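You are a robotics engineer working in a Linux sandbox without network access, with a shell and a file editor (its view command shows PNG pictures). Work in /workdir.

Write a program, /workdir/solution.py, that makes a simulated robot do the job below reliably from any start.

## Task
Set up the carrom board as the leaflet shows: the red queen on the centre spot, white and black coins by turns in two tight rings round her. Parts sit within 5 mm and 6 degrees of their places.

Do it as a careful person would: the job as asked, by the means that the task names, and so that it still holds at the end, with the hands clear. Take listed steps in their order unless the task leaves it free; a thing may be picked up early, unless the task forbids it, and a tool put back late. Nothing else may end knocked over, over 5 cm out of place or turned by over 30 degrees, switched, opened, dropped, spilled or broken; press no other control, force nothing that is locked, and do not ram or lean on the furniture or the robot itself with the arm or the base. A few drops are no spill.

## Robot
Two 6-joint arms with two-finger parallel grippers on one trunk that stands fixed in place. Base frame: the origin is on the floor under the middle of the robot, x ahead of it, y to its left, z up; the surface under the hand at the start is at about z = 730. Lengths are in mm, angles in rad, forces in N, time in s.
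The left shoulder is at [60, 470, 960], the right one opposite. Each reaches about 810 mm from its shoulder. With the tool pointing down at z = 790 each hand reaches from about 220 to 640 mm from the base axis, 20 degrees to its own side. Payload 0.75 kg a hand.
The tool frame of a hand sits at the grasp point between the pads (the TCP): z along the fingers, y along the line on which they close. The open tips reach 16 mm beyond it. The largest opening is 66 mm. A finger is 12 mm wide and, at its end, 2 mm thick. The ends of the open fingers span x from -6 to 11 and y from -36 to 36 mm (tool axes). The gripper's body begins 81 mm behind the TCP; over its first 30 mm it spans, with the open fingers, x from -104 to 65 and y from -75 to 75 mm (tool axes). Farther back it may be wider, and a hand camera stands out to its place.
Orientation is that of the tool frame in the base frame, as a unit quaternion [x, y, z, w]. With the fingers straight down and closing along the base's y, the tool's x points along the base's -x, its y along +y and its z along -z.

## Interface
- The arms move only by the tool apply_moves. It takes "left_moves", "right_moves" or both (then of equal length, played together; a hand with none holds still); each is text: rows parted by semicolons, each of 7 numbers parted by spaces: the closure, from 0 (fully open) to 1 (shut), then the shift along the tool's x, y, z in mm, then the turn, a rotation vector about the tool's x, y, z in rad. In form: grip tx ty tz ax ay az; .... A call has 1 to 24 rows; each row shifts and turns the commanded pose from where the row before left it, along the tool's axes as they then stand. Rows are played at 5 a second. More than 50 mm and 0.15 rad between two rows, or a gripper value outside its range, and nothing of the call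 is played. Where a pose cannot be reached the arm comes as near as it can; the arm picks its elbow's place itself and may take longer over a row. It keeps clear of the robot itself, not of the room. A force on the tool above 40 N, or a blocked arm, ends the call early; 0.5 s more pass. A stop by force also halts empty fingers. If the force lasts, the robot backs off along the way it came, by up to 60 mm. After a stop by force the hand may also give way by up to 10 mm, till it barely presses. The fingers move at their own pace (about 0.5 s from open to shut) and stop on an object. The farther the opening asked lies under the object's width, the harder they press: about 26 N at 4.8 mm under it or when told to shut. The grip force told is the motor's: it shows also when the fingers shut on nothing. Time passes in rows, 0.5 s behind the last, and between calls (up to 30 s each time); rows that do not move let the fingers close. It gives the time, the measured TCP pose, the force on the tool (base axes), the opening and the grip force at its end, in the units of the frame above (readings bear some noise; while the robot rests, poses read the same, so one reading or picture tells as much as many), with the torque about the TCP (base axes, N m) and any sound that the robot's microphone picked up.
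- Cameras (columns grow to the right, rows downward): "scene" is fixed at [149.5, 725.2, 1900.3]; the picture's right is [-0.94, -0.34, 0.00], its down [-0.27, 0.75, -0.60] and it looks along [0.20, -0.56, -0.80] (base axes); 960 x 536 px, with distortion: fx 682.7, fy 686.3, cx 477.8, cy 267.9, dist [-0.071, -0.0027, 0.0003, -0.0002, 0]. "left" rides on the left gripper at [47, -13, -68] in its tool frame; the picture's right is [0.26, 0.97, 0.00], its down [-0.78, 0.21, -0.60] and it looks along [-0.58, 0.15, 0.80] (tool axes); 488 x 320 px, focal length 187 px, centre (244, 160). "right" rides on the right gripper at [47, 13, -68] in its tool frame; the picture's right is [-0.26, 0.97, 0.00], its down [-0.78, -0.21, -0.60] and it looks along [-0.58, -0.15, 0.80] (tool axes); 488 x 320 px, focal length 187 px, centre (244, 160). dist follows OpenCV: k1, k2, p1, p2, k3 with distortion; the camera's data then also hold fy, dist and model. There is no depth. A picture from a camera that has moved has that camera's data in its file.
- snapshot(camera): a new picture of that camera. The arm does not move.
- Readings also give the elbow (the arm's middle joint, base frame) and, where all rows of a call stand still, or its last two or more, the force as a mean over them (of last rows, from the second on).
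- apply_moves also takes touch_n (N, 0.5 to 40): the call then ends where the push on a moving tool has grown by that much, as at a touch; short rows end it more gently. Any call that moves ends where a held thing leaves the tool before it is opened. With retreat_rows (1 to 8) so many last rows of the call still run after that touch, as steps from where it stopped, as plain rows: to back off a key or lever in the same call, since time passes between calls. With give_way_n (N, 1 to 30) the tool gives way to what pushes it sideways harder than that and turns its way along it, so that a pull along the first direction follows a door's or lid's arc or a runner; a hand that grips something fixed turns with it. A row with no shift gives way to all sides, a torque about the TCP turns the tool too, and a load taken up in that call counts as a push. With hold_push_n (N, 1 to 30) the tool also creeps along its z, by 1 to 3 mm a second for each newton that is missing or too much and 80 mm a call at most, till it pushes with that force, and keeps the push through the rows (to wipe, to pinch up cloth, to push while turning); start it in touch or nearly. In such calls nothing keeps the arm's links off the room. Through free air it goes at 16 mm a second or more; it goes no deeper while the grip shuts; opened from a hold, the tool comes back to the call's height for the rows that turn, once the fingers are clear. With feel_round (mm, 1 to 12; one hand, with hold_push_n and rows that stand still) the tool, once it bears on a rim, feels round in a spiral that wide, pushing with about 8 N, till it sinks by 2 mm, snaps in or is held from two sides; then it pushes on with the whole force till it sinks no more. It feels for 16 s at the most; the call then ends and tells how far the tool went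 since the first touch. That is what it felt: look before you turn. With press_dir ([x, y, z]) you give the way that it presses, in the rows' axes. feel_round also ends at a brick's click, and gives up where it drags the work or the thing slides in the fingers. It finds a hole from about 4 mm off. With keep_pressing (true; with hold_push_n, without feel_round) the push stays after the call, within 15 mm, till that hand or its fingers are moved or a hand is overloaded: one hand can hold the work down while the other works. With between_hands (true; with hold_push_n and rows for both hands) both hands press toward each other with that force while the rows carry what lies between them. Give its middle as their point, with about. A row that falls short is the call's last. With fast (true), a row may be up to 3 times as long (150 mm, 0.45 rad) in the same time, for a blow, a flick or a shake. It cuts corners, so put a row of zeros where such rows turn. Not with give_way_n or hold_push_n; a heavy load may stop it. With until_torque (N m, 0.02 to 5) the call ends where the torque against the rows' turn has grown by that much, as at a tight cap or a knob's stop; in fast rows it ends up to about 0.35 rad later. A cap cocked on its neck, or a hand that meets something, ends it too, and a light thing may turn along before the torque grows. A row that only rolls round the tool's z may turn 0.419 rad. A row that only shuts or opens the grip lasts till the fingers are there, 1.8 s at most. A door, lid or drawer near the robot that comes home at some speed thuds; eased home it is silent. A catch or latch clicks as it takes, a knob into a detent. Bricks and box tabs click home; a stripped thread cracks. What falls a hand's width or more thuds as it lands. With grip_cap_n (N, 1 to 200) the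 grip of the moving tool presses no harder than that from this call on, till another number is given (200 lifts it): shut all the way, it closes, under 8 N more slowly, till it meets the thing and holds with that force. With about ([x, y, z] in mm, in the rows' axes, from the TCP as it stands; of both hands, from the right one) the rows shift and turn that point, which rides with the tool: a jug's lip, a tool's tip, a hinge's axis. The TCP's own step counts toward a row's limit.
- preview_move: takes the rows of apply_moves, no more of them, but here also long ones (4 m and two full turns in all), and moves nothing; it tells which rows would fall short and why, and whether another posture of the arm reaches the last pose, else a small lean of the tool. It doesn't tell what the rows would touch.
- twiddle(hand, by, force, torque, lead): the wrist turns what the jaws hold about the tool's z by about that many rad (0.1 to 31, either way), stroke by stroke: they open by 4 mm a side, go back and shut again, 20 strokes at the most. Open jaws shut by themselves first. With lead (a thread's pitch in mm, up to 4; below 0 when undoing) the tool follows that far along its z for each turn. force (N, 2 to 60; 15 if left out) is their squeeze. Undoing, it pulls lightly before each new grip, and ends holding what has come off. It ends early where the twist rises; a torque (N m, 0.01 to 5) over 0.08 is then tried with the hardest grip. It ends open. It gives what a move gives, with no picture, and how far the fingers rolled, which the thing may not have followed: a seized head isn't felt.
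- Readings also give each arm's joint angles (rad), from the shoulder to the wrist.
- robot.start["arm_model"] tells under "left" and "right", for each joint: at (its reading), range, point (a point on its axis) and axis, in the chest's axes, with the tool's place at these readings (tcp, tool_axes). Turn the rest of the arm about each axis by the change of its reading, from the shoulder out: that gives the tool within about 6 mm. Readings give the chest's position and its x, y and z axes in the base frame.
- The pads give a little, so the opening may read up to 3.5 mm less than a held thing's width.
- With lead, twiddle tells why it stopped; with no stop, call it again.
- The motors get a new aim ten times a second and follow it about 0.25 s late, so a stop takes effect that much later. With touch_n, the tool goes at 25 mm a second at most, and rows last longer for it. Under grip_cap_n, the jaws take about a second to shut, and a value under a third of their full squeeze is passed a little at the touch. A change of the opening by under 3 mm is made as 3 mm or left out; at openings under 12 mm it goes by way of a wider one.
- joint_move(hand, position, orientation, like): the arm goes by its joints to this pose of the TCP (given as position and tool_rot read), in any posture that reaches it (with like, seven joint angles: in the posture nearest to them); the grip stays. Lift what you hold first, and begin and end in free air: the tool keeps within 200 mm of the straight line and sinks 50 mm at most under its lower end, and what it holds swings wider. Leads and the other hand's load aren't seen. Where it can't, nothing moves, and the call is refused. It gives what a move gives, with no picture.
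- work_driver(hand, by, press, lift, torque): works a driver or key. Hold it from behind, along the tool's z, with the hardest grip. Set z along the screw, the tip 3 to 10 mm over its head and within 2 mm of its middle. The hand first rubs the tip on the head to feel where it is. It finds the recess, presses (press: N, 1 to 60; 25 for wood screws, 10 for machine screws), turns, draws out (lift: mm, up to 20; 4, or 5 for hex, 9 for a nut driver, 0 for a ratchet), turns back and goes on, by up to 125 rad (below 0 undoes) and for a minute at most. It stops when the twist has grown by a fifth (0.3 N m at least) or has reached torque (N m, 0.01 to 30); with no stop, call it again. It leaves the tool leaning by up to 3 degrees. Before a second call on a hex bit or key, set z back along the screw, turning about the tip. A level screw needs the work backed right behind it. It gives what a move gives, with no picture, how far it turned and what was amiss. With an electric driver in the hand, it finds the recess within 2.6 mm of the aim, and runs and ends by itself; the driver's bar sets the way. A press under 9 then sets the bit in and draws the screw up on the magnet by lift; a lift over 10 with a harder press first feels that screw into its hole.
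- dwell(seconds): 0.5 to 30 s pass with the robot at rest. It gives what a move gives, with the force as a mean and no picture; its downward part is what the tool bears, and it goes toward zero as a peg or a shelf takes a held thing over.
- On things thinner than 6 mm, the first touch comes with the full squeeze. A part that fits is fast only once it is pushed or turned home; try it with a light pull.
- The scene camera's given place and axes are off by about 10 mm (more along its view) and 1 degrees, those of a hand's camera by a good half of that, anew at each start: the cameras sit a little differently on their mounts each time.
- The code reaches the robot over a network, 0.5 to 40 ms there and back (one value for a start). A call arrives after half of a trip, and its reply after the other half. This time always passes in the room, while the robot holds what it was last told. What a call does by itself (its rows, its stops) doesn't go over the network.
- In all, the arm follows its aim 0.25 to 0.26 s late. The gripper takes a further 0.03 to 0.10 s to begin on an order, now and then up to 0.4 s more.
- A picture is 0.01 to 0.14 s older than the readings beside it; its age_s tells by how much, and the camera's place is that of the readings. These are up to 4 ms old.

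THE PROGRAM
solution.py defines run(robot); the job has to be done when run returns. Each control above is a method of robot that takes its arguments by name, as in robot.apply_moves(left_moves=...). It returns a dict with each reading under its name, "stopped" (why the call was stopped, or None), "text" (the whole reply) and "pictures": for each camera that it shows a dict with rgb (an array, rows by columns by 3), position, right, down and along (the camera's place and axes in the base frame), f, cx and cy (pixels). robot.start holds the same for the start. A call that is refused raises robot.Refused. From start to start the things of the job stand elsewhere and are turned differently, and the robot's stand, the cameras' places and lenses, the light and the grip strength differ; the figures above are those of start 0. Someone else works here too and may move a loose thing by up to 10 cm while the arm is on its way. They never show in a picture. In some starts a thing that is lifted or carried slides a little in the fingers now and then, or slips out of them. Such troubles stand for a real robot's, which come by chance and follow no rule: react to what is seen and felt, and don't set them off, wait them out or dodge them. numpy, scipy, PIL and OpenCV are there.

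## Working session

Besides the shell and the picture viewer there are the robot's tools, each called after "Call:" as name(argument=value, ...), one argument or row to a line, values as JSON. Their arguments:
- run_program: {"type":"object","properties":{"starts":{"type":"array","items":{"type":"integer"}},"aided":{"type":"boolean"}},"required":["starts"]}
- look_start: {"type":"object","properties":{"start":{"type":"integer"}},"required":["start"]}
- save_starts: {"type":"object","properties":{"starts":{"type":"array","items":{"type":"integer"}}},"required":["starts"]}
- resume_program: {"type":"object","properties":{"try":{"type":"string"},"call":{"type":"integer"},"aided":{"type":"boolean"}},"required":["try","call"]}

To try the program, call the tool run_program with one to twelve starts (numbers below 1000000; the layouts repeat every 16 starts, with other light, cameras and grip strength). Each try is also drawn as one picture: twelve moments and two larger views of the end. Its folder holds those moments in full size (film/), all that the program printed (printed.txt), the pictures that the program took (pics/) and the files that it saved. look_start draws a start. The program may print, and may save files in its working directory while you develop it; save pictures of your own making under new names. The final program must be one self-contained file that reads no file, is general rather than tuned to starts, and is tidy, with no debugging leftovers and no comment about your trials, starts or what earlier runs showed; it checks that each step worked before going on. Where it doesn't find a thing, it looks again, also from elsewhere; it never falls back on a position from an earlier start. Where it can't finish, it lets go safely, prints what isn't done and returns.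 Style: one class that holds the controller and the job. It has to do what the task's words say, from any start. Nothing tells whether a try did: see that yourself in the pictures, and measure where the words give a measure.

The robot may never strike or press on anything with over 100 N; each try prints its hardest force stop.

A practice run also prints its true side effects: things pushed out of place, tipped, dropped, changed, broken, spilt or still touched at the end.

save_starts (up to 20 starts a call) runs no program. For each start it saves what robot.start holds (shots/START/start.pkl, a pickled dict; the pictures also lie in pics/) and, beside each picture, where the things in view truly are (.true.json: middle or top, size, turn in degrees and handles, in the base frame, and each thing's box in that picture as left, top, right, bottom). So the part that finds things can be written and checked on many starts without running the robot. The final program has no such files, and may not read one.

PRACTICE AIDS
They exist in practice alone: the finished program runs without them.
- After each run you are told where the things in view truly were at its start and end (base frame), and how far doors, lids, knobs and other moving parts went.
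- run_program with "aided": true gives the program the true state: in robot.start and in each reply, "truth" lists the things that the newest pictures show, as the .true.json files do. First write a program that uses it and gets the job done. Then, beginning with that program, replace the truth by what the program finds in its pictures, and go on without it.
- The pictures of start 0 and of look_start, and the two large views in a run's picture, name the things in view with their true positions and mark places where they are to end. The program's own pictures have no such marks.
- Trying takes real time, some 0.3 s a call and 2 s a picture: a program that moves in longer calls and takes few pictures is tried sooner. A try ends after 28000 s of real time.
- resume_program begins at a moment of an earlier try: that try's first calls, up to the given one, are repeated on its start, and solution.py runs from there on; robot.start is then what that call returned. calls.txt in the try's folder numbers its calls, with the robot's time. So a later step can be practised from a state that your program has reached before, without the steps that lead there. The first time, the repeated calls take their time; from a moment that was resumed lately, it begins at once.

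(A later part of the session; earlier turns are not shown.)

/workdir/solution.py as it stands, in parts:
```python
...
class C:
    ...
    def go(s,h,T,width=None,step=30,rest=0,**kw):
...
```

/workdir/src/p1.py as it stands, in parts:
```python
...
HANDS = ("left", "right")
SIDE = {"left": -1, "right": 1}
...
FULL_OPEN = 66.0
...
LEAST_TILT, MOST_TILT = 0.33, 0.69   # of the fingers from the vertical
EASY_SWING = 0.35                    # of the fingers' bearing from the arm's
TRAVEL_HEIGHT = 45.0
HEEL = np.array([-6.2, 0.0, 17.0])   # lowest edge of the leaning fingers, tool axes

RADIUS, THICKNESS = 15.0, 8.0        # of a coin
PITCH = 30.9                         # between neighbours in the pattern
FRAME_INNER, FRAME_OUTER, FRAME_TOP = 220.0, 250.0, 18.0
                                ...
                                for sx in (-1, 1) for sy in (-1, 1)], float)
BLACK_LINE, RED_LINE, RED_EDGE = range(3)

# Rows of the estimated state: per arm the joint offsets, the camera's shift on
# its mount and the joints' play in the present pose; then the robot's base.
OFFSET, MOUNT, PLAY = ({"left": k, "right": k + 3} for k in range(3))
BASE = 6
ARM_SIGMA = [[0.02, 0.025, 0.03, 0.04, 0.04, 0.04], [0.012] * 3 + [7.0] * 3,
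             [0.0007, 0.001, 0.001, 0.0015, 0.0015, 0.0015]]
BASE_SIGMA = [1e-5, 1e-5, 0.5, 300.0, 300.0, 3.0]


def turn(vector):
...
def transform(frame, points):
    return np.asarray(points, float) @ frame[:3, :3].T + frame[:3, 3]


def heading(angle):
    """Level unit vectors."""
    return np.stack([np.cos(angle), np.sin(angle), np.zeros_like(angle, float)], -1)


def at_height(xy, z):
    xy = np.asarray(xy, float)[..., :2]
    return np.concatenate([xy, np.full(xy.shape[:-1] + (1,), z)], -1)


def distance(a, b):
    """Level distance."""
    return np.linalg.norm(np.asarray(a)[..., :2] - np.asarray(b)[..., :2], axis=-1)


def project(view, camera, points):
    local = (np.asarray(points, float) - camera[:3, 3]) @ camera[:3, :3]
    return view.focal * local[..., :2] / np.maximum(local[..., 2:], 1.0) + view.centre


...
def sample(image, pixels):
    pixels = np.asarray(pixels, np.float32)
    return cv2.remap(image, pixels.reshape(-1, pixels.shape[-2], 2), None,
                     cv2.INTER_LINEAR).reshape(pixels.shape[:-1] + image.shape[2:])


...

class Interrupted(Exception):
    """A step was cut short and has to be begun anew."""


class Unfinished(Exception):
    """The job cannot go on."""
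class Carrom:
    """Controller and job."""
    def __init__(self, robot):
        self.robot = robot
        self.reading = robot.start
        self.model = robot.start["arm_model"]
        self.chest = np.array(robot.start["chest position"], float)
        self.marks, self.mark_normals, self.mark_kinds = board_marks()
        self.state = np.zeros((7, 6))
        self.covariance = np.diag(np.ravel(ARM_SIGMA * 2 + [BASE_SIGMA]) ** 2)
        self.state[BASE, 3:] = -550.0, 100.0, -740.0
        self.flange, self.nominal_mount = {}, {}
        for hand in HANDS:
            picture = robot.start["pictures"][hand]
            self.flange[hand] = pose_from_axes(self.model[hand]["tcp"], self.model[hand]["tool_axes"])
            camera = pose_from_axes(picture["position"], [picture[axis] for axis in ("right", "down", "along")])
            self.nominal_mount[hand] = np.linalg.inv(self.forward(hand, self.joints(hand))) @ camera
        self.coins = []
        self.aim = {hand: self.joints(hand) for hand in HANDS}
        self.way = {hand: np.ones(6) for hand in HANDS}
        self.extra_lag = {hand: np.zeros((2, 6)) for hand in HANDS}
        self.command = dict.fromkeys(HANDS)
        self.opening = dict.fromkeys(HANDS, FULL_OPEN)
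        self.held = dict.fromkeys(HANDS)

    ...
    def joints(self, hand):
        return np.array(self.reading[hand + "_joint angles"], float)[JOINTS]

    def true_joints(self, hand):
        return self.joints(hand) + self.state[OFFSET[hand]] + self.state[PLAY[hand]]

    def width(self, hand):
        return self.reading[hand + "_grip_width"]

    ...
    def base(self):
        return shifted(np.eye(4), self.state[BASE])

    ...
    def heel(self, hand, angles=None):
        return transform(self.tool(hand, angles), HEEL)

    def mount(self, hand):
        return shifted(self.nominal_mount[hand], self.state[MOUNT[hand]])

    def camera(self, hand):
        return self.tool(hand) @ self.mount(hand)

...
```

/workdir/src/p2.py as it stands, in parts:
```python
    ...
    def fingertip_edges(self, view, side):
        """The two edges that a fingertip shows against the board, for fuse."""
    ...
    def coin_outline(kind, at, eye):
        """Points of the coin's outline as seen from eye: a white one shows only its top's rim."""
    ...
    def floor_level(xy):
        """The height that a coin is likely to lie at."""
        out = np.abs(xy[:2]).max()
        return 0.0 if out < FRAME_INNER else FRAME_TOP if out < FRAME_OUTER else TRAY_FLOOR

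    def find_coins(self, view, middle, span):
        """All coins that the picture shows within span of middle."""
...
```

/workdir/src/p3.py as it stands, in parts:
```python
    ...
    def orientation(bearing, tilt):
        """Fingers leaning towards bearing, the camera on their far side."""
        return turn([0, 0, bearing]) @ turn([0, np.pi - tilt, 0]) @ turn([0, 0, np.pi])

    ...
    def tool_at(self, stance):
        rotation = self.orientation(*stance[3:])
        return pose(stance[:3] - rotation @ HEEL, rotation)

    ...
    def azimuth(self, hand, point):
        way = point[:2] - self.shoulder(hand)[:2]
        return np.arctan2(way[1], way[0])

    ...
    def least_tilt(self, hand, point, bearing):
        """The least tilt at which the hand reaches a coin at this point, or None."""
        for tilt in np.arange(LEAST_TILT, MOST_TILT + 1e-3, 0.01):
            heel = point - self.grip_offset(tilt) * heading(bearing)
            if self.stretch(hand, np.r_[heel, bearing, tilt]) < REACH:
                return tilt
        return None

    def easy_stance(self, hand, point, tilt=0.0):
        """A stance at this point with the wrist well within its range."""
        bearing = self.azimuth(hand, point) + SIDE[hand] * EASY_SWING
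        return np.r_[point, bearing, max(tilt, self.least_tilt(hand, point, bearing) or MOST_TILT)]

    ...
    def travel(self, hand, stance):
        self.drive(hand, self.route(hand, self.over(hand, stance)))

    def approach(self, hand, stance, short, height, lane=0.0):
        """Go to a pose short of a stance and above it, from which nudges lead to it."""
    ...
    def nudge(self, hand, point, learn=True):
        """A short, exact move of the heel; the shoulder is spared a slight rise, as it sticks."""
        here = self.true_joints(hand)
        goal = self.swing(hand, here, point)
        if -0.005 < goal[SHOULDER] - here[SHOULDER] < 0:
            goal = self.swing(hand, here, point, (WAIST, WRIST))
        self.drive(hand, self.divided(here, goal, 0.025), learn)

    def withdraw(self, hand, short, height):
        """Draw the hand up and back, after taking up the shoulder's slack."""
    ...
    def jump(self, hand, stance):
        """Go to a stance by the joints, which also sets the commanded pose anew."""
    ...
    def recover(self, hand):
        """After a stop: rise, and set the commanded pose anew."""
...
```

```bash
cd /workdir/src && cat > p4.py <<'EOF'
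    # ---- Taking and laying one coin

    @staticmethod
    def grip_offset(tilt):
        """How far ahead of the heel a coin's middle is gripped: as far as the pads still hold."""
        return min(8.5, 4.0 / np.tan(tilt + 0.09))

    def note_coins(self, view, middle, span):
        """Bring the list of coins up to date with what a picture shows."""
        found = self.find_coins(view, middle, span)

        def stale(coin):
            outline = project(view, view.camera, self.coin_outline(coin.kind, coin.at, view.camera[:3, 3])[0])
            in_view = sample(view.clear, outline).mean() > 0.85 and distance(coin.at, middle) < span - 5
            return in_view or any(distance(coin.at, other.at) < 22 for other in found)

        self.coins = [coin for coin in self.coins if not stale(coin)] + found
        return found

    def clearance(self, stance, opening, others):
        """The least gap between the hand and the frame, the robot's stand or these coins."""
        fingers = [(x, side * (opening / 2 + y), z) for side in (-1, 1)
                   for back, front, y, z in ((-6, 5, 2, 16), (-8, 7, 6, 8), (-10, 10, 13, -8)) for x in (back, 0, front)]
        body = [(-112, y, z) for y in (-25, 25) for z in (-120, -85)]
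        points = transform(self.tool_at(stance), fingers + body)
        in_base = transform(np.linalg.inv(self.base()), points)
        middle = (FRAME_INNER + FRAME_OUTER) / 2
        gaps = [np.maximum(np.abs(np.abs(points[:, :2]).max(1) - middle) - (FRAME_OUTER - middle),
                           points[:, 2] - FRAME_TOP),
                np.maximum(in_base[:, 0] - STAND_FRONT, in_base[:, 2] - STAND_TOP)]
        gaps += [np.maximum(distance(points, coin.at) - RADIUS, points[:, 2] - coin.at[2] - THICKNESS)
                 for coin in others]
        return np.min(gaps)

    def plan_grip(self, hand, coin, tilt):
        """The best stance in which to grip a coin, leaning at least so much, or None."""
        others = [other for other in self.coins if other is not coin and distance(other.at, coin.at) < 70]
        best, best_cost = None, np.inf
        for swing in np.arange(0.25, 1.75, 0.08):
            bearing = self.azimuth(hand, coin.at) + SIDE[hand] * swing
            least = self.least_tilt(hand, coin.at, bearing)
            if least is None:
                continue
            lean = max(tilt, least)
            stance = np.r_[coin.at - self.grip_offset(lean) * heading(bearing), bearing, lean]
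            room = self.clearance(stance, PICK_OPENING, others)
            cost = -min(room, 6) + abs(swing - EASY_SWING) + 5 * lean
            if cost < best_cost:
                best, best_cost = stance, cost
        return best

    def pick(self, hand, coin, stance):
        """Grip a coin by its edge and lift it."""
        forward = heading(stance[3])
        behind = coin.at - stance[:3]
        if self.opening[hand] != PICK_OPENING:
            self.set_opening(hand, PICK_OPENING)
        self.approach(hand, stance, 10, 30)
        view = self.look(hand)
        near = [other for other in self.note_coins(view, coin.at, 90)
                if other.kind == coin.kind and distance(other.at, coin.at) < 20]
        if not near:
            self.coins = [other for other in self.coins if other is not coin]
            raise Interrupted(f"a {coin.kind} coin is no longer where it was seen")
        coin = near[0]
        self.nudge(hand, coin.at - behind - 4 * forward + (0, 0, 11))
        for _ in range(5):
            self.refit(self.look(hand), coin)
            miss = coin.at - behind - self.heel(hand)
            if abs(miss @ forward) < 1.0 and np.hypot(*miss[:2]) < 2.0 and miss[2] > -4.5:
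                break
            self.nudge(hand, coin.at - behind + (0, 0, 2))
        self.nudge(hand, coin.at - behind - (0, 0, 3), learn=False)
        self.refit(self.look(hand), coin)
        self.set_opening(hand, GRIP_OPENING)
        if not self.holding(hand):
            raise Interrupted(f"the fingers missed a {coin.kind} coin")
        self.coins = [other for other in self.coins if other is not coin]
        self.held[hand] = SimpleNamespace(
            kind=coin.kind, tilt=self.stance(hand)[4],
            on_tool=transform(np.linalg.inv(self.tool(hand)), self.heel(hand) + behind))
        self.held_coin(self.look(hand))
        self.withdraw(hand, 10, 30)

    def refit(self, view, coin):
        level = self.floor_level(coin.at)
        seen = self.fit_coin(view, coin.kind, at_height(coin.at, level), 0.3 if level == 0 else 1.0)
        if seen is None:
            raise Interrupted(f"a {coin.kind} coin was lost from sight")
        coin.at = seen.at

    def holding(self, hand):
        return self.width(hand) > GRIP_OPENING + 2.5

    def held_coin(self, view):
        """Where the coin in the fingers is, its seat there being measured anew."""
        held, tool = self.held[view.hand], self.tool(view.hand)
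        if not self.holding(view.hand):
            raise Interrupted(f"a {held.kind} coin slipped from the fingers")
        seen = self.fit_coin(view, held.kind, transform(tool, held.on_tool))
        if seen:
            held.on_tool = transform(np.linalg.inv(tool), seen.at) * (1, 0, 1)
        return transform(tool, held.on_tool)

    def lay(self, hand, target, bearing, tolerance):
        """Slide the held coin to target just above the board, set it down and let go."""
        held, forward = self.held[hand], heading(bearing)
        offset = self.orientation(bearing, held.tilt) @ (held.on_tool - HEEL)
        lane = max(0.0, target @ forward + np.sqrt(max(0.0, 105 ** 2 - np.cross(target, forward)[2] ** 2)) - 24)
        self.approach(hand, np.r_[at_height(target - offset, 0), bearing, held.tilt], 16, 24,
                      lane + 1 if hand == "right" else 0)

        def miss():
            return at_height(target - self.held_coin(self.look(hand)), 0)

        for short, height in ((8, 7), (3, 1.2)):
            error = miss()
            self.nudge(hand, at_height(self.heel(hand) + error - short * forward, height))
        for _ in range(6):
            error = miss()
            if np.linalg.norm(error) < tolerance:
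                break
            self.nudge(hand, at_height(self.heel(hand) + 0.8 * error, 0.7))
        self.nudge(hand, at_height(self.heel(hand), -1.5), learn=False)
        at = at_height(target - miss(), 0)
        self.set_opening(hand, RELEASE_OPENING)
        self.held[hand] = None
        self.coins.append(SimpleNamespace(kind=held.kind, at=at, support=1.0))
        self.withdraw(hand, 14, 36)
        self.note_coins(self.look(hand), target, 80)

    # ---- The job

    def park(self, hand):
        if distance(self.heel(hand), PARKING[hand]) > 30:
            self.travel(hand, self.easy_stance(hand, PARKING[hand]))

    def in_base(self, point):
        return transform(self.base(), point)

    def search_board(self):
        """Look for the board from several places within the right hand's reach."""
        for point in ((470, -190, 910), (430, -120, 880), (500, -300, 900), (400, -20, 900), (380, -250, 950)):
            self.travel("right", self.easy_stance("right", self.in_base(point), 0.56))
            if self.find_board(self.picture("right"), 3):
                return
        raise Unfinished("the board was not found")

    def calibrate(self, hand):
        """Learn the camera's mount from the fingertips and the joints' offsets from the board."""
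        edges = []
        for point in CALIBRATION[hand][:2]:
            self.travel(hand, self.easy_stance(hand, np.array(point)))
            for opening in (FULL_OPEN, 46, 28):
                self.set_opening(hand, opening)
                view = self.picture(hand)
                edges += self.fingertip_edges(view, -1) + self.fingertip_edges(view, 1)
        if not self.fit_mount(view, edges):
            raise Unfinished(f"the {hand} fingertips were not made out")
        self.set_opening(hand, PICK_OPENING)
        found = False
        for point in CALIBRATION[hand][2:]:
            self.travel(hand, self.easy_stance(hand, np.array(point), 0.45))
            found = found and self.look(hand).on_board or self.find_board(self.picture(hand), 2)
        if not found:
            raise Unfinished(f"the {hand} hand's camera did not find the board")

    def survey(self, hand, points):
        for point in points:
            self.travel(hand, self.easy_stance(hand, np.array(point), 0.5))
            self.note_coins(self.look(hand), at_height(self.heel(hand), 0), 200)

    def coin_at(self, place, within):
        near = [coin for coin in self.coins if coin.kind == place.kind and distance(coin.at, place.at) < within]
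        return near[0] if near else None

    def spares(self, kind):
        laid = [self.coin_at(place, 10) for place in self.places]
        return [coin for coin in self.coins if coin.kind == kind and not any(coin is other for other in laid)]

    def fill(self, place):
        tilt = self.least_tilt("right", place.at, LAY_BEARING) or MOST_TILT
        spares = sorted(self.spares(place.kind), key=lambda coin: (distance(coin.at, RELAY) > 30, -coin.support))
        for coin in spares:
            stance = self.plan_grip("right", coin, tilt) if coin.at[1] < FRAME_INNER else None
            if stance is not None:
                self.park("left")
                self.pick("right", coin, stance)
                self.lay("right", place.at, LAY_BEARING, 0.7)
                return
            drop = self.easy_stance("left", RELAY)
            stance = self.plan_grip("left", coin, drop[4])
            if stance is not None:
                self.park("right")
                self.pick("left", coin, stance)
                self.lay("left", RELAY, drop[3], 4.0)
                return
        self.survey("left", SURVEY["left"])
        self.survey("right", SURVEY["right"])

    def set_up(self):
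        for hand in HANDS:
            self.jump(hand, self.easy_stance(hand, self.in_base((420, -SIDE[hand] * 400, 930))))
        self.search_board()
        for hand in reversed(HANDS):
            self.calibrate(hand)
            self.survey(hand, SURVEY[hand])
        for _ in range(45):
            missing = [place for place in self.places if not self.coin_at(place, 10)]
            if not missing:
                break
            try:
                self.fill(missing[0])
            except Interrupted as reason:
                print(reason)
                for hand in HANDS:
                    if self.command[hand] is None:
                        self.recover(hand)
                    if self.held[hand] or self.opening[hand] != PICK_OPENING:
                        self.held[hand] = None
                        self.set_opening(hand, PICK_OPENING)
        for hand in HANDS:
            self.park(hand)


def run(robot):
    Carrom(robot).set_up()
EOF
python3 - <<'EOF'
s=open('/workdir/src/p1.py').read()
s=s.replace('''TRAVEL_HEIGHT = 45.0
''','''TRAVEL_HEIGHT = 45.0
PICK_OPENING, GRIP_OPENING, RELEASE_OPENING = 44.0, 22.0, 34.0
STAND_FRONT, STAND_TOP = 215.0, 850.0    # the robot's stand with a margin, base frame
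''')
s=s.replace('''BLACK_LINE, RED_LINE, RED_EDGE = range(3)
''','''BLACK_LINE, RED_LINE, RED_EDGE = range(3)

LAY_BEARING = np.pi / 3              # along a row of the pattern, so the fingers pass between its coins
RELAY = np.array([-105.0, 125.0, 0.0])
PARKING = {"left": np.array([-110.0, 350.0, 90.0]), "right": np.array([-70.0, -260.0, 90.0])}
CALIBRATION = {"left": [(-110, 110, 70), (-70, 120, 60), (-120, 130, 140), (-100, 110, 60), (-160, 60, 80),
                        (-20, 190, 90)],
               "right": [(-40, -110, 60), (-110, -20, 60), (-60, -60, 130), (-110, 100, 60), (-140, -150, 60),
                         (40, -170, 70)]}
SURVEY = {"left": [(-50, 300, 130), (-170, 330, 130)], "right": [(-40, -340, 130), (-170, -350, 130)]}
''')
s=s.replace('''class Interrupted(''','''def pattern():
    """The places of the leaflet, in the order of laying: from the far side to the near."""
    places = [("red", np.zeros(3))]
    for k in range(6):
        angle = k * np.pi / 3
        places += [("black" if k % 2 else "white", PITCH * heading(angle)),
                   ("white", 2 * PITCH * heading(angle)),
                   ("black", np.sqrt(3) * PITCH * heading(angle + np.pi / 6))]
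    places.sort(key=lambda place: (-round(place[1] @ heading(LAY_BEARING)), np.linalg.norm(place[1])))
    return [SimpleNamespace(kind=kind, at=at) for kind, at in places]


class Interrupted(''')
s=s.replace('''        self.coins = []
''','''        self.places, self.coins = pattern(), []
''')
open('/workdir/src/p1.py','w').write(s)
EOF
cat > dbg.py <<'EOF'


import pickle, time, traceback, sys
np.set_printoptions(precision=1,suppress=True,linewidth=220,sign=' ')
class Counted:
    def __init__(s,r): s.r=r;s.n=0;s.start=r.start;s.Refused=r.Refused
    def __getattr__(s,k):
        f=getattr(s.r,k)
        def g(**kw):
            s.n+=1;return f(**kw)
        return g
class Dbg(Carrom):
    def __init__(s,r):
        s.f=open('log.txt','w');s.V=[];s.phase='';s.t0=time.time();super().__init__(r)
    def L(s,*a):
        print(s.robot.n,*a,file=s.f,flush=True)
    def picture(s,h):
        v=super().picture(h);s.V.append(dict(n=s.robot.n,hand=h,phase=s.phase,f=v.focal,fits=[],width=s.width(h),q=s.joints(h),held=s.held[h] and s.held[h].kind));s.rec(v);return v
    def rec(s,v):
        s.V[-1].update(camera=v.camera,on=v.on_board,tool=s.tool(v.hand),mount=s.mount(v.hand),state=s.state.copy(),coins=[(c.kind,c.at) for c in s.coins])
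    def look(s,h):
        a=s.heel(h);v=super().look(h);s.rec(v);st=s.stance(h)
        s.L('   look',int(v.on_board),'heel',st[:3],np.degrees(st[3:]),'corr',st[:3]-a);return v
    def find_board(s,v,least):
        ok=super().find_board(v,least);s.rec(v);s.L('find_board',ok,s.state[BASE][2:]*[57.3,1,1,1]);return ok
    def fit_mount(s,v,E):
        ok=super().fit_mount(v,E);s.L('mount',ok,s.mount(v.hand)[:3,3],np.array([(project(v,s.mount(v.hand),p)-u)@n for p,u,n in E]));return ok
    def fit_coin(s,v,kind,guess,*a,**k):
        c=super().fit_coin(v,kind,guess,*a,**k);s.V[-1]['fits'].append((kind,guess,c and c.at,c and c.support));return c
    def refit(s,v,coin):
        super().refit(v,coin);d=coin.at-s.heel(v.hand);b=s.stance(v.hand)[3]
        s.L('     coin',coin.at,'rel',np.array([d@heading(b),d@heading(b+np.pi/2),d[2]]),'sup %.2f'%s.V[-1]['fits'][-1][3])
    def held_coin(s,v):
        at=super().held_coin(v);d=at-s.heel(v.hand);b=s.stance(v.hand)[3]
        s.L('     held',at,'rel',np.array([d@heading(b),d@heading(b+np.pi/2),d[2]]),'sup',s.V[-1]['fits'][-1][3] and round(s.V[-1]['fits'][-1][3],2));return at
    def note_coins(s,v,*a):
        F=super().note_coins(v,*a);s.L('     seen',' '.join('%s%.1f,%.1f,%.0f(%.1f)'%(k.kind[0],*k.at,k.support) for k in F));return F
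    def drive(s,h,path,learn=True):
        q0=s.true_joints(h);super().drive(h,path,learn);q=s.true_joints(h)
        s.L('  drive',h[0],len(path),'goal',s.heel(h,path[-1]),'err',s.heel(h)-s.heel(h,path[-1]),'dq',np.round(1e3*(path[-1]-q0)).astype(int),'eq',np.round(1e3*(q-path[-1])).astype(int),'lag',np.round(1e3*(s.aim[h]-s.joints(h))).astype(int))
    def set_opening(s,h,w):
        super().set_opening(h,w);s.L('  opening',h[0],w,s.width(h),s.reading[h+'_grip_force'])
    def play(s,h,rows):
        try: super().play(h,rows)
        except Interrupted as e:
            s.L('STOP',e,s.reading['text'][:600]);raise
    def pick(s,h,coin,st):
        s.phase='pick';s.L('PICK',h,coin.kind,coin.at,np.degrees(st[3:]),'t',s.reading['clock'],round(time.time()-s.t0));super().pick(h,coin,st)
    def lay(s,h,t,*a,**k):
        s.phase='lay';s.L('LAY',h,t);super().lay(h,t,*a,**k);s.phase=''
        if s.robot.n>LIMIT: raise SystemExit
def run(robot):
    c=Dbg(Counted(robot))
    try: c.set_up()
    except SystemExit: pass
    except BaseException: traceback.print_exc(file=sys.stdout)
    pickle.dump(c.V,open('views.pkl','wb'))
    e=[(p.kind[0],c.coin_at(p,10)) for p in c.places]
    print('calls',c.robot.n,'real',round(time.time()-c.t0),'err',' '.join('%s%.1f'%(k,distance(x.at,p.at)) if x else '--' for (k,x),p in zip(e,c.places)))
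EOF
cat > mk.sh <<'EOF'
#!/bin/bash
# mk.sh [limit|final]
cd /workdir/src
if [ "$1" = final ]; then cat p1.py p2.py p3.py p4.py > ../solution.py
else (cat p1.py p2.py p3.py p4.py dbg.py; echo "LIMIT=${1:-99999}") > ../solution.py; fi
python3 -m py_compile ../solution.py && echo built
EOF
chmod +x mk.sh; ./mk.sh 130
```

```text
built
```

Call:
run_program(
  starts=[1],
)

```text
start 1: the program ran to its end; ended at 534 s after 295 calls; force stops 19, the hardest at 64 N; side effects: none; picture: runs/007_start1/film.png
truly, at the start (base frame, mm): carrom board middle [538.0, -97.0, 744.0], turned -90.0 degrees; red queen middle [538.0, 304.0, 740.0], turned -8.0 degrees; white carrom coin middle [330.0, 268.0, 740.0], turned -8.0 degrees; white carrom coin middle [381.0, 265.0, 740.0], turned -8.0 degrees; white carrom coin middle [433.0, 257.0, 740.0], turned -8.0 degrees; white carrom coin middle [480.0, 253.0, 740.0], turned -8.0 degrees; white carrom coin middle [533.0, 243.0, 740.0], turned -8.0 degrees; white carrom coin middle [339.0, 328.0, 740.0], turned -8.0 degrees; white carrom coin middle [391.0, 322.0, 740.0], turned -8.0 degrees; white carrom coin middle [438.0, 314.0, 740.0], turned -8.0 degrees; white carrom coin middle [490.0, 310.0, 740.0], turned -8.0 degrees; black carrom coin middle [326.0, -494.0, 740.0], turned -5.0 degrees; black carrom coin middle [380.0, -496.0, 740.0], turned -5.0 degrees; black carrom coin middle [430.0, -499.0, 740.0], turned -5.0 degrees; black carrom coin middle [478.0, -501.0, 740.0], turned -5.0 degrees; black carrom coin middle [528.0, -507.0, 740.0], turned -5.0 degrees
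truly, at the end (base frame, mm): carrom board middle [538.0, -97.0, 744.0], turned -90.0 degrees; red queen middle [538.0, 304.0, 740.0], turned -8.0 degrees; white carrom coin middle [330.0, 268.0, 740.0], turned -8.0 degrees; white carrom coin middle [381.0, 265.0, 740.0], turned -8.0 degrees; white carrom coin middle [433.0, 257.0, 740.0], turned -8.0 degrees; white carrom coin middle [480.0, 253.0, 740.0], turned -8.0 degrees; white carrom coin middle [533.0, 243.0, 740.0], turned -8.0 degrees; white carrom coin middle [339.0, 328.0, 740.0], turned -8.0 degrees; white carrom coin middle [570.0, -43.0, 748.0], turned -47.0 degrees; white carrom coin middle [438.0, 314.0, 740.0], turned -8.0 degrees; white carrom coin middle [490.0, 310.0, 740.0], turned -8.0 degrees; black carrom coin middle [330.0, -492.0, 740.0], turned -5.0 degrees; black carrom coin middle [385.0, -495.0, 740.0], turned -5.0 degrees; black carrom coin middle [435.0, -498.0, 740.0], turned -5.0 degrees; black carrom coin middle [483.0, -500.0, 740.0], turned -5.0 degrees; black carrom coin middle [532.0, -506.0, 740.0], turned -5.0 degrees
asured one
the right arm stopped: stopped in row 16 (right hand): the force on the tool passed its limit at 60 N (the readings are from after the stop); the commanded pose is now the measured one
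the right arm stopped: stopped in row 16 (right hand): the force on the tool passed its limit at 62 N (the readings are from after the stop); the commanded pose is now the measured one
the right arm stopped: stopped in row 17 (right hand): the force on the tool passed its limit at 64 N (the readings are from after the stop); the commanded pose is now the measured one
the right arm stopped: stopped in row 16 (right hand): the force on the tool passed its limit at 60 N (the readings are from after the stop); the commanded pose is now the measured one
the right arm stopped: stopped in row 16 (right hand): the force on the tool passed its limit at 58 N (the readings are from after the stop); the commanded pose is now the measured one
the right arm stopped: stopped in row 16 (right hand): the force on the tool passed its limit at 58 N (the readings are from after the stop); the commanded pose is now the measured one
the right arm stopped: stopped in row 16 (right hand): the force on the tool passed its limit at 58 N (the readings are from after the stop); the commanded pose is now the measured one
the right arm stopped: stopped in row 17 (right hand): the force on the tool passed its limit at 59 N (the readings are from after the stop); the commanded pose is now the measured one
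the right arm stopped: stopped in row 16 (right hand): the force on the tool passed its limit at 57 N (the readings are from after the stop); the commanded pose is now the measured one
the right arm stopped: stopped in row 16 (right hand): the force on the tool passed its limit at 62 N (the readings are from after the stop); the commanded pose is now the measured one
the right arm stopped: stopped in row 17 (right hand): the force on the tool passed its limit at 59 N (the readings are from after the stop); the commanded pose is now the measured one
the right arm stopped: stopped in row 16 (right hand): the force on the tool passed its limit at 62 N (the readings are from after the stop); the commanded pose is now the measured one
the right arm stopped: stopped in row 17 (right hand): the force on the tool passed its limit at 61 N (the readings are from after the stop); the commanded pose is now the measured one
calls 295 real 263 err w0.9 -- -- -- -- -- -- -- r3.3 -- -- -- -- -- -- -- -- -- --
```

```bash
cd /workdir/runs/007_start1; head -150 log.txt | cut -c1-215
```

```text
3   drive r 8 goal [-80. -90. 170.] err [-1.2 -0.7  0.9] dq [ 379  289 -269  234 -239 -203] eq [ 0 -5  4  0  2 -2] lag [  3   0 -17   4  -5  -2]
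4 find_board True [  -0.3 -534.9   97.6 -739.9]
5   drive r 7 goal [ -40. -110.   60.] err [ 1.1 -1.1 -0.4] dq [  -7  311 -175 -176   20  188] eq [ 0  2 -3 -9  1  8] lag [ -2  -6 -11   6   3  -5]
6   opening r 66.0 66.0 0.0
8   opening r 46 46.0 0.0
10   opening r 28 27.9 0.0
12   drive r 4 goal [-110.  -20.   60.] err [-0.6 -0.1 -0.3] dq [225  -6  11   5  -8  -7] eq [ 0  0  0  0  3 -2] lag [  2  -5 -13  -2   1   4]
13   opening r 66.0 66.0 0.0
15   opening r 46 46.0 0.1
17   opening r 28 27.9 0.0
18 mount True [ 38.7  16.  -72.1] [-0.2 -0.1 -0.2 -0.2 -0.  -0.1  0.2 -0.  -0.1  0.  -0.1  0.2 -0.  -0.5 -0.2 -0.1  0.  -0.  -0.   0.  -0.1  0.  -0.   0.2]
19   opening r 44.0 43.9 0.1
20   drive r 5 goal [-60. -60. 130.] err [-0.1  0.1 -0.7] dq [-157 -155   31   73   22  -60] eq [ 0  5 -8 -3 11  2] lag [ -3 -49  -5   7  -8  -5]
21 find_board True [   0.2 -538.8  103.  -740.6]
22   drive r 6 goal [-110.  100.   60.] err [-0.3 -0.4 -2.1] dq [ 276  338 -345    7    5   -4] eq [ 0  3  2  0 -3 -8] lag [  2  -8 -15  -2   6   4]
23    look 1 heel [-111.2   99.7   57.9] [ 72.2  25.7] corr [-0.9  0.1 -0.1]
24   drive r 12 goal [-140. -150.   60.] err [ 0.5  1.   1.1] dq [-369 -489  899  375 -361 -440] eq [  4  -2  -2 -12  -2  16] lag [ -6 -36   0  16  -2 -20]
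25    look 1 heel [-139.3 -149.3   60.9] [ 53.   25.9] corr [ 0.2 -0.3 -0.2]
26   drive r 8 goal [  40. -170.   70.] err [-0.2 -0.7 -0.6] dq [-183  350 -674 -319  290  374] eq [-1 -1  4  4 -5 -9] lag [ -2  -4 -18  -6   8  11]
27    look 1 heel [  40.1 -169.9   70.7] [ 41.3  26. ] corr [ 0.3  0.8  1.3]
28   drive r 7 goal [ -40. -340.  130.] err [ 1.  -0.2  2.7] dq [-334 -439  510  124  -91 -145] eq [-1 -4 -4 -2  4  0] lag [ -2 -35   3   7  -1  -5]
29    look 1 heel [ -39.4 -340.   132.6] [ 24.   28.7] corr [-0.5  0.2 -0.1]
29      seen b-55.7,-346.5,-12(1.0) b-207.2,-338.6,-11(1.0) b-105.8,-343.7,-11(1.0) b-214.4,-397.4,-11(0.9) b-158.1,-338.6,-11(0.9) b-159.4,-399.8,-11(0.9) b-107.2,-403.2,-5(0.5)
30   drive r 5 goal [-170. -350.  130.] err [ 2.5 -0.2  3.5] dq [ -63 -373  466  123  -59 -178] eq [ -3  -5  -6   8   3 -12] lag [  0 -25   4  -2  -1   7]
31    look 1 heel [-167.7 -350.6  133.2] [ 23.8  29.2] corr [-0.2 -0.4 -0.2]
31      seen b-205.2,-338.8,-12(1.0) b-156.2,-338.6,-12(1.0) b-104.2,-344.0,-10(0.8) b-57.8,-404.8,-11(0.8) b-54.6,-347.0,-9(0.7) b-108.3,-402.7,-7(0.7) b-211.5,-397.9,-6(0.6)
32   drive l 17 goal [-110.  110.   70.] err [-1.4  0.8 -1.1] dq [ 735  853 -943  -17   56   48] eq [ 0 -3  9  3 -5  1] lag [  2  -2 -22   1   8  -5]
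33   opening l 66.0 66.0 0.1
35   opening l 46 46.0 0.2
37   opening l 28 27.9 0.2
39   drive l 2 goal [-70. 120.  60.] err [ 0.2  3.  -1.5] dq [ -60   84 -131   -8   39   11] eq [-3 -1  7 -1  1 -1] lag [  1  -3 -21  -2   3   4]
40   opening l 66.0 66.0 0.0
42   opening l 46 46.0 0.0
44   opening l 28 27.9 0.1
45 mount True [ 42.7 -14.6 -70. ] [-0.5  0.7 -0.3 -0.1 -0.2  0.1 -0.1  0.  -0.2 -0.1  0.1 -0.7 -0.6  0.7 -0.3 -0.  -0.2  0.1  0.2 -0.2 -0.2 -0.1  0.1  0. ]
46   opening l 44.0 43.9 0.0
47   drive l 6 goal [-120.  130.  140.] err [ 1.3 -0.5  0.2] dq [  33 -327  351   88 -131  -83] eq [-1  4 -7  1  4  1] lag [  4 -52   5   2  -7  -4]
48 find_board True [  -0.2 -534.9  101.1 -741.7]
49   drive l 6 goal [-100.  110.   60.] err [ 1.7  1.2  1.1] dq [  13  176  -30    3 -147  -77] eq [-3 -1 -3 -3  5  0] lag [  1  -4 -12   6  -9  -4]
50    look 1 heel [-97.9 111.3  60.9] [-70.9  25.9] corr [ 0.4  0.1 -0.1]
51   drive l 3 goal [-160.   60.   80.] err [-0.6  0.5 -5.6] dq [137 -12 -49 -25  58  32] eq [ 1 12 -5 -5  3  7] lag [  1 -16  -9   2   1  -4]
52    look 1 heel [-159.8   60.6   74.7] [-78.4  25.1] corr [ 0.9  0.1  0.3]
53   drive l 5 goal [-20. 190.  90.] err [ 1.4 -1.2 -2.4] dq [-323  -52   46    6   -4   -9] eq [  0  14 -18  -1  12  -1] lag [ -1 -18   4  -2  -7   3]
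54    look 1 heel [-19.1 188.9  87.7] [-60.3  25.5] corr [-0.4  0.1  0.2]
55   drive l 7 goal [-50. 300. 130.] err [ 1.7 -0.4  1.3] dq [-151 -360  492  110 -168 -129] eq [-1  1 -6 -1  1 -6] lag [ -1 -45   5   3  -7   2]
56    look 1 heel [-49.  299.9 130.9] [-52.9  28.7] corr [-0.7  0.3 -0.3]
56      seen w-104.1,354.4,-6(1.0) w-155.6,362.7,-5(1.0) w-205.5,365.2,-5(1.0) w-146.1,419.1,-6(1.0) w-196.5,425.3,-5(1.0) w-98.2,411.1,-5(0.8) w-56.7,350.0,-5(0.7)
57   drive l 5 goal [-170.  330.  130.] err [ 1.9 -0.8  4.2] dq [  68 -314  464  135 -122 -169] eq [-2 -8 -3  5  1 -5] lag [  5 -29   3  -2  -7   2]
58    look 0 heel [-168.1  329.2  134.2] [-58.3  29.3] corr [ 0.  0.  0.]
58      seen w-56.3,350.7,-6(1.0) w-205.6,365.6,-7(1.0) w-46.5,407.9,-6(0.9) w-4.2,340.5,-5(0.8) w-196.3,426.0,-5(0.7) r1.9,400.8,-7(0.6) w-155.2,362.6,-4(0.5) w-309.8,431.3,-4(0.5) w-103.8,354.4,-4(0.5)
59   drive r 8 goal [ -70. -260.   90.] err [-0.3  0.2  1.9] dq [ 301  484 -495 -326  108  380] eq [ 2 -7  4 -4 -3  4] lag [  1   2 -19   1   7  -1]
59 PICK left white [-146.1  419.1   -6.2] [-43.7  18.9] t 60.5 31
60   drive l 15 goal [-159.5  431.9   23.8] err [ 0.8 -0.3  2.5] dq [-308  276   82  317  -74 -331] eq [  4  -9   2 -12  -4  14] lag [ -5   5 -14   9   6 -12]
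61    look 0 heel [-158.7  431.6   26.4] [-41.7  21.2] corr [ 0.  0.  0.]
61      seen w-156.7,361.9,-10(1.0) w-144.6,422.0,-3(0.9) w-197.8,427.6,-8(0.8) w-208.0,365.3,-10(0.6) w-97.7,413.3,-5(0.5)
62   drive l 5 goal [-153.7  430.6    8.1] err [ 3.6 -1.   2.6] dq [  48   55    0    0 -116    0] eq [ 3 -5 -4 -2 -6 -4] lag [  0   2 -10  11   1  -8]
63    look 0 heel [-150.1  429.6   10.6] [-42.5  20. ] corr [ 0.  0.  0.]
63      coin [-144.6  420.8   -3.5] rel [ 10.   -2.8 -14.1] sup 0.98
64   drive l 3 goal [-150.8  426.6   -1.5] err [ 0.6 -0.1  0.3] dq [ 35  38   0   0 -61   0] eq [ 1 -1 -1 -8 -2  9] lag [  1  -1  -9  19  -3 -17]
65    look 0 heel [-150.2  426.5   -1.1] [-43.3  19.2] corr [ 0.  0.  0.]
65      coin [-145.1  420.3   -3.7] rel [ 7.9 -1.1 -2.6] sup 0.92
66   drive l 1 goal [-151.3  426.2   -6.7] err [ 1.3 -0.6  0.9] dq [ 11  17   0   0 -21   0] eq [ 0 -1 -2  5  0 -9] lag [ 2  0 -7 14 -4 -8]
67    look 0 heel [-150.   425.6   -5.8] [-43.8  19. ] corr [ 0.  0.  0.]
67      coin [-144.7  419.8   -4.2] rel [ 7.8 -0.5  1.6] sup 0.82
68   opening l 22.0 28.7 26.7
69    look 0 heel [-149.   425.4   -5.5] [-43.3  19.2] corr [ 0.  0.  0.]
69      held [-143.3  420.    -5.5] rel [ 7.9 -0.   0.1] sup 0.5
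70   drive l 6 goal [-156.3  432.2   24.5] err [ 0.2 -0.7  1.7] dq [-103  -92    0    0  210    0] eq [  3  -6   0 -10   0   8] lag [ -6 -27  -7   7   3  -8]
70 LAY left [-105.  125.    0.]
71   drive l 21 goal [-113.   147.5   24. ] err [-0.9  0.5 -2.1] dq [ 563  490 -985 -597  411  644] eq [ 1  4  0 -3  1  0] lag [ -4  -6 -13   6  -5  -2]
72    look 1 heel [-113.4  147.4   21.9] [-70.7  15.9] corr [ 0.5 -0.6  0. ]
72      held [-111.   140.7   21.5] rel [ 7.1 -0.  -0.4] sup 0.57
73   drive l 3 goal [-110.   139.2    7. ] err [ 0.5 -1.8  1.8] dq [ 10  32   0   0 -72   0] eq [ 1 -2 -3  1 -2  0] lag [  1  -1 -10   5  -2  -2]
74    look 1 heel [-109.2  138.     8.2] [-70.5  17.8] corr [ 0.3  0.6 -0.6]
74      held [-106.9  131.5    8. ] rel [ 6.9 -0.  -0.2] sup 0.53
75   drive l 2 goal [-108.3  134.3    1.2] err [ 0.1  0.4  0.7] dq [  5  15   0   0 -32   0] eq [-2  0 -4  2  9  2] lag [  3  -3  -6   3 -12  -4]
76    look 1 heel [-108.3  135.1    1.5] [-70.2  18.4] corr [-0.   0.4 -0.4]
76      held [-106.   128.7    1.2] rel [ 6.7 -0.  -0.2] sup 0.62
77   drive l 1 goal [-108.3  135.1   -1.5] err [ 1.2 -1.1  2.6] dq [ 0  6  0  0 -6  0] eq [ 0 -4  0  0 -3  0] lag [ 4  1 -6  3 -7 -4]
78    look 1 heel [-107.5  133.8    1.3] [-70.2  18.7] corr [-0.5 -0.2  0.2]
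78      held [-105.2  127.4    1. ] rel [ 6.7 -0.  -0.3] sup 0.55
79   opening l 34.0 33.7 0.9
80   drive l 6 goal [-111.7  147.1   35.8] err [-2.1  1.1 -3.5] dq [-18 -75   0   0 136   0] eq [ 2  5  1 -2  4  7] lag [ -5 -51  -6   5  -1  -8]
81    look 1 heel [-114.5  147.8   32. ] [-70.5  15.8] corr [-0.7 -0.4 -0.3]
81      seen w-105.7,127.3,-0(1.0)
82   drive l 10 goal [-110.  350.   90.] err [ 0.9 -1.8  3.3] dq [-325 -498  679   27 -255  -52] eq [ 4 -4 -8 -7  8 10] lag [ -7 -34   8   9 -14 -12]
82 PICK right white [-105.7  127.3   -0.1] [ 72.2  20.6] t 86.0 46
83   drive r 18 goal [-111.3  109.9   29.9] err [-0.5  0.9 -1.7] dq [ 664  641 -930  -50  306  103] eq [ 1  6 -5  1  1  5] lag [ -4  -9 -10   3  -5  -8]
84    look 1 heel [-110.5  109.8   26.9] [ 72.2  18.3] corr [ 1.3 -1.  -1.4]
84      seen w-105.6,127.5,0(0.9)
85   drive r 3 goal [-109.3  115.8   11. ] err [-1.9 -1.2 -1.8] dq [  7  31   0   0 -57   0] eq [ 1  3 -2 -1 10 -3] lag [  1  -9  -8   4 -13  -5]
86    look 1 heel [-110.9  115.2    9.1] [ 72.4  19. ] corr [ 0.3  0.6 -0.1]
86      coin [-105.5  127.5   -0. ] rel [13.3 -1.5 -9.1] sup 0.77
87   drive r 2 goal [-108.   119.6    2. ] err [ 1.1 -0.2  1.8] dq [  3  16   0   0 -42   0] eq [-3 -2 -2  5  3 -5] lag [ 4 -4 -6 -1 -7  0]
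88    look 1 heel [-107.4  119.4    3.1] [ 72.3  20.3] corr [-0.5 -0.  -0.6]
88      coin [-105.7  127.2   -0. ] rel [ 8.   0.7 -3.2] sup 0.70
89   drive r 1 goal [-108.2  119.3   -3. ] err [ 1.5  0.5  1.8] dq [ 1 11  0  0 -9  0] eq [-2 -3  0  2 -3 -3] lag [ 5 -3 -6 -3 -3  4]
90    look 1 heel [-107.1  120.2   -1.1] [ 72.3  20.6] corr [-0.4  0.4  0.1]
90      coin [-105.6  127.2   -0. ] rel [ 7.1  0.7  1.1] sup 0.68
91   opening r 22.0 28.5 26.2
92    look 1 heel [-107.   120.5   -1.1] [ 72.3  20.6] corr [-0.5  0.4 -0. ]
92      held [-104.7  127.8   -1.1] rel [ 7.6  0.   0. ] sup 0.48
93   drive r 6 goal [-110.1  111.    28.9] err [-0.9 -2.  -2.3] dq [-11 -59   0   0 105   0] eq [ 0  1  4 -5  2  4] lag [ -3 -50 -10   1   2   0]
93 LAY right [ 30.9  53.5   0. ]
95   drive r 29 goal [ 19.1  33.1  24. ] err [-0.  -1.1 -1.2] dq [-236  201 -397  -18  215   21] eq [ 0 -2  8 -3 -6  1] lag [ -2  -3 -22   7   1  -6]
96    look 1 heel [ 19.   33.2  23.6] [ 60.2  17.1] corr [-0.   1.3  0.7]
96      held [ 22.8  39.9  23.2] rel [ 7.7  0.  -0.4] sup 0.55
97   drive r 3 goal [ 23.1  39.9   7. ] err [ 1.7  2.1  2.3] dq [  6  31   0   0 -66   0] eq [ 0  1 -9  3 -2 -2] lag [  1  -5 -13   3  -3  -4]
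98    look 1 heel [ 25.4  41.5  10. ] [ 60.   19.3] corr [ 0.6 -0.4  0.7]
98      held [ 29.3  48.2  10. ] rel [ 7.7  0.  -0. ] sup 0.55
99   drive r 2 goal [ 25.5  44.2   1.2] err [ 2.3  1.2  2. ] dq [  4  16   0   0 -25   0] eq [-1 -1 -2  3 -8 -1] lag [  3  -3 -11   0   3  -3]
100    look 1 heel [ 28.1  45.    3.4] [ 59.8  20.4] corr [ 0.3 -0.5  0.2]
100      held [ 32.   51.7   3.7] rel [ 7.7 -0.   0.3] sup 0.53
101   drive r 1 goal [ 27.2  46.5   0.7] err [-0.2 -0.1 -2.1] dq [ 3  5  0  0 -6  0] eq [ 0  8 -9  1  6  0] lag [  4 -11  -2   0  -8  -3]
102    look 1 heel [27.2 46.5 -1. ] [ 60.   20.3] corr [ 0.2  0.2  0.3]
102      held [31.1 53.1 -0.7] rel [ 7.6 -0.   0.3] sup 0.47
103   drive r 1 goal [27.2 46.5 -1.5] err [ 0.6  1.8 -0.4] dq [ 0  1  0  0 -1  0] eq [  2   1   0   0 -10  -2] lag [ 2 -8 -2  0  2 -1]
104    look 1 heel [28.5 47.7 -1.3] [ 60.1  20.7] corr [ 0.6 -0.6  0.6]
104      held [32.2 54.2 -0.8] rel [ 7.5 -0.   0.5] sup 0.5
105   opening r 34.0 34.5 0.2
106   drive r 6 goal [ 21.   35.3  33.3] err [-2.1 -0.5 -0.7] dq [-12 -67   0   0 128   0] eq [ 0 -5 12  5 -1 -1] lag [ -2 -46 -16   2   5  -3]
107    look 1 heel [ 18.7  35.2  32.3] [ 60.6  17.4] corr [-0.1  0.4 -0.3]
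107      seen w31.3,54.3,-0(0.9) r2.6,2.1,-0(0.5)
107 PICK right black [-205.2 -338.8  -12.4] [ 57.4  19.5] t 111.6 62
108   opening r 44.0 44.5 0.1
111   drive r 62 goal [-215.2 -354.4   17.6] err [ 2.3 -2.6  1.3] dq [-1066  -778  1855  1034  -425 -1832] eq [-2 -7 -3 -3 -5  3] lag [  4   3 -12   1   1  -1]
112    look 0 heel [-212.9 -357.    18.9] [ 47.4  35.2] corr [ 0.  0.  0.]
112      seen b-161.0,-344.0,-5(0.6) b-162.6,-400.3,-7(0.3)
113   opening l 44.0 43.7 0.0
113 PICK right black [-104.2 -344.    -9.8] [ 22.8  19.5] t 128.3 69
115   drive r 31 goal [-121.2 -351.2   20.2] err [ 1.1 -1.1  2.1] dq [ 312   22 -251 -360 -276 1081] eq [-1 -7  3  4 -5 -3] lag [ -1   4 -18  -6   9   5]
116    look 0 heel [-120.1 -352.3   22.3] [ 20.9  22.1] corr [ 0.  0.  0.]
116      seen b-106.0,-343.0,-13(0.8) b-154.3,-342.2,-3(0.5) b-60.0,-404.2,-7(0.3) w-140.6,-279.4,-4(0.3)
117   drive r 6 goal [-117.5 -347.8   -2.1] err [ 3.6 -2.   1.9] dq [  70   70    0    0 -131    0] eq [ -6  -2  -5  14  -1 -19] lag [  8   0 -13 -20  -2  24]
118    look 0 heel [-113.9 -349.8   -0.3] [ 22.1  20.1] corr [ 0.  0.  0.]
118 PICK right black [-106.  -343.   -13.1] [ 23.   19.5] t 137.8 73
120   drive r 25 goal [-123.  -350.2   16.9] err [ 0.1 -1.6  1.3] dq [-73 -49   8  43 144 -41] eq [ -4  -6   6  15  -6 -20] lag [  2   4 -21 -17  10  23]
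121    look 0 heel [-122.9 -351.8   18.1] [ 21.   22.9] corr [ 0.  0.  0.]
121      seen b-106.5,-342.7,-15(0.9) b-159.1,-338.7,-12(0.6)
122   drive r 6 goal [-118.  -347.6   -3.5] err [ 4.4 -0.8  2.8] dq [  82   60    0    0 -148    0] eq [  2  -5  -7 -16  -6  23] lag [  1   4 -14  -1   3   0]
123    look 0 heel [-113.6 -348.4   -0.7] [ 22.1  20.5] corr [ 0.  0.  0.]
123 PICK right black [-106.5 -342.7  -14.5] [ 23.   19.5] t 146.2 77
125   drive r 28 goal [-123.5 -350.    15.5] err [ 1.4 -0.4  1.5] dq [-85 -43   2  26 163 -28] eq [ 1 -5  1  5 -4 -7] lag [ -2   4 -17  -9  10  11]
126    look 0 heel [-122.1 -350.3   17. ] [ 21.   23.2] corr [ 0.  0.  0.]
126      seen b-106.2,-342.3,-14(0.9) b-159.3,-337.8,-12(0.7)
127   drive r 6 goal [-117.7 -347.2   -3.1] err [ 2.7 -0.6  1. ] dq [  74   54    0    0 -138    0] eq [ -2   0  -3  21  -2 -19] lag [  5   0 -14 -30   0  30]
128    look 0 heel [-115.  -347.8   -2.1] [ 22.   20.8] corr [ 0.  0.  0.]
128 PICK right black [-106.2 -342.3  -14.1] [ 23.1  19.5] t 155.2 81
130   drive r 28 goal [-123.2 -349.6   15.9] err [ 0.9  0.   1.3] dq [-69 -51   1 -36 143  36] eq [ 3 -5  2  1 -7  2] lag [ -5   5 -18  -5  13   3]
131    look 0 heel [-122.3 -349.5   17.2] [ 20.9  22.9] corr [ 0.  0.  0.]
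```

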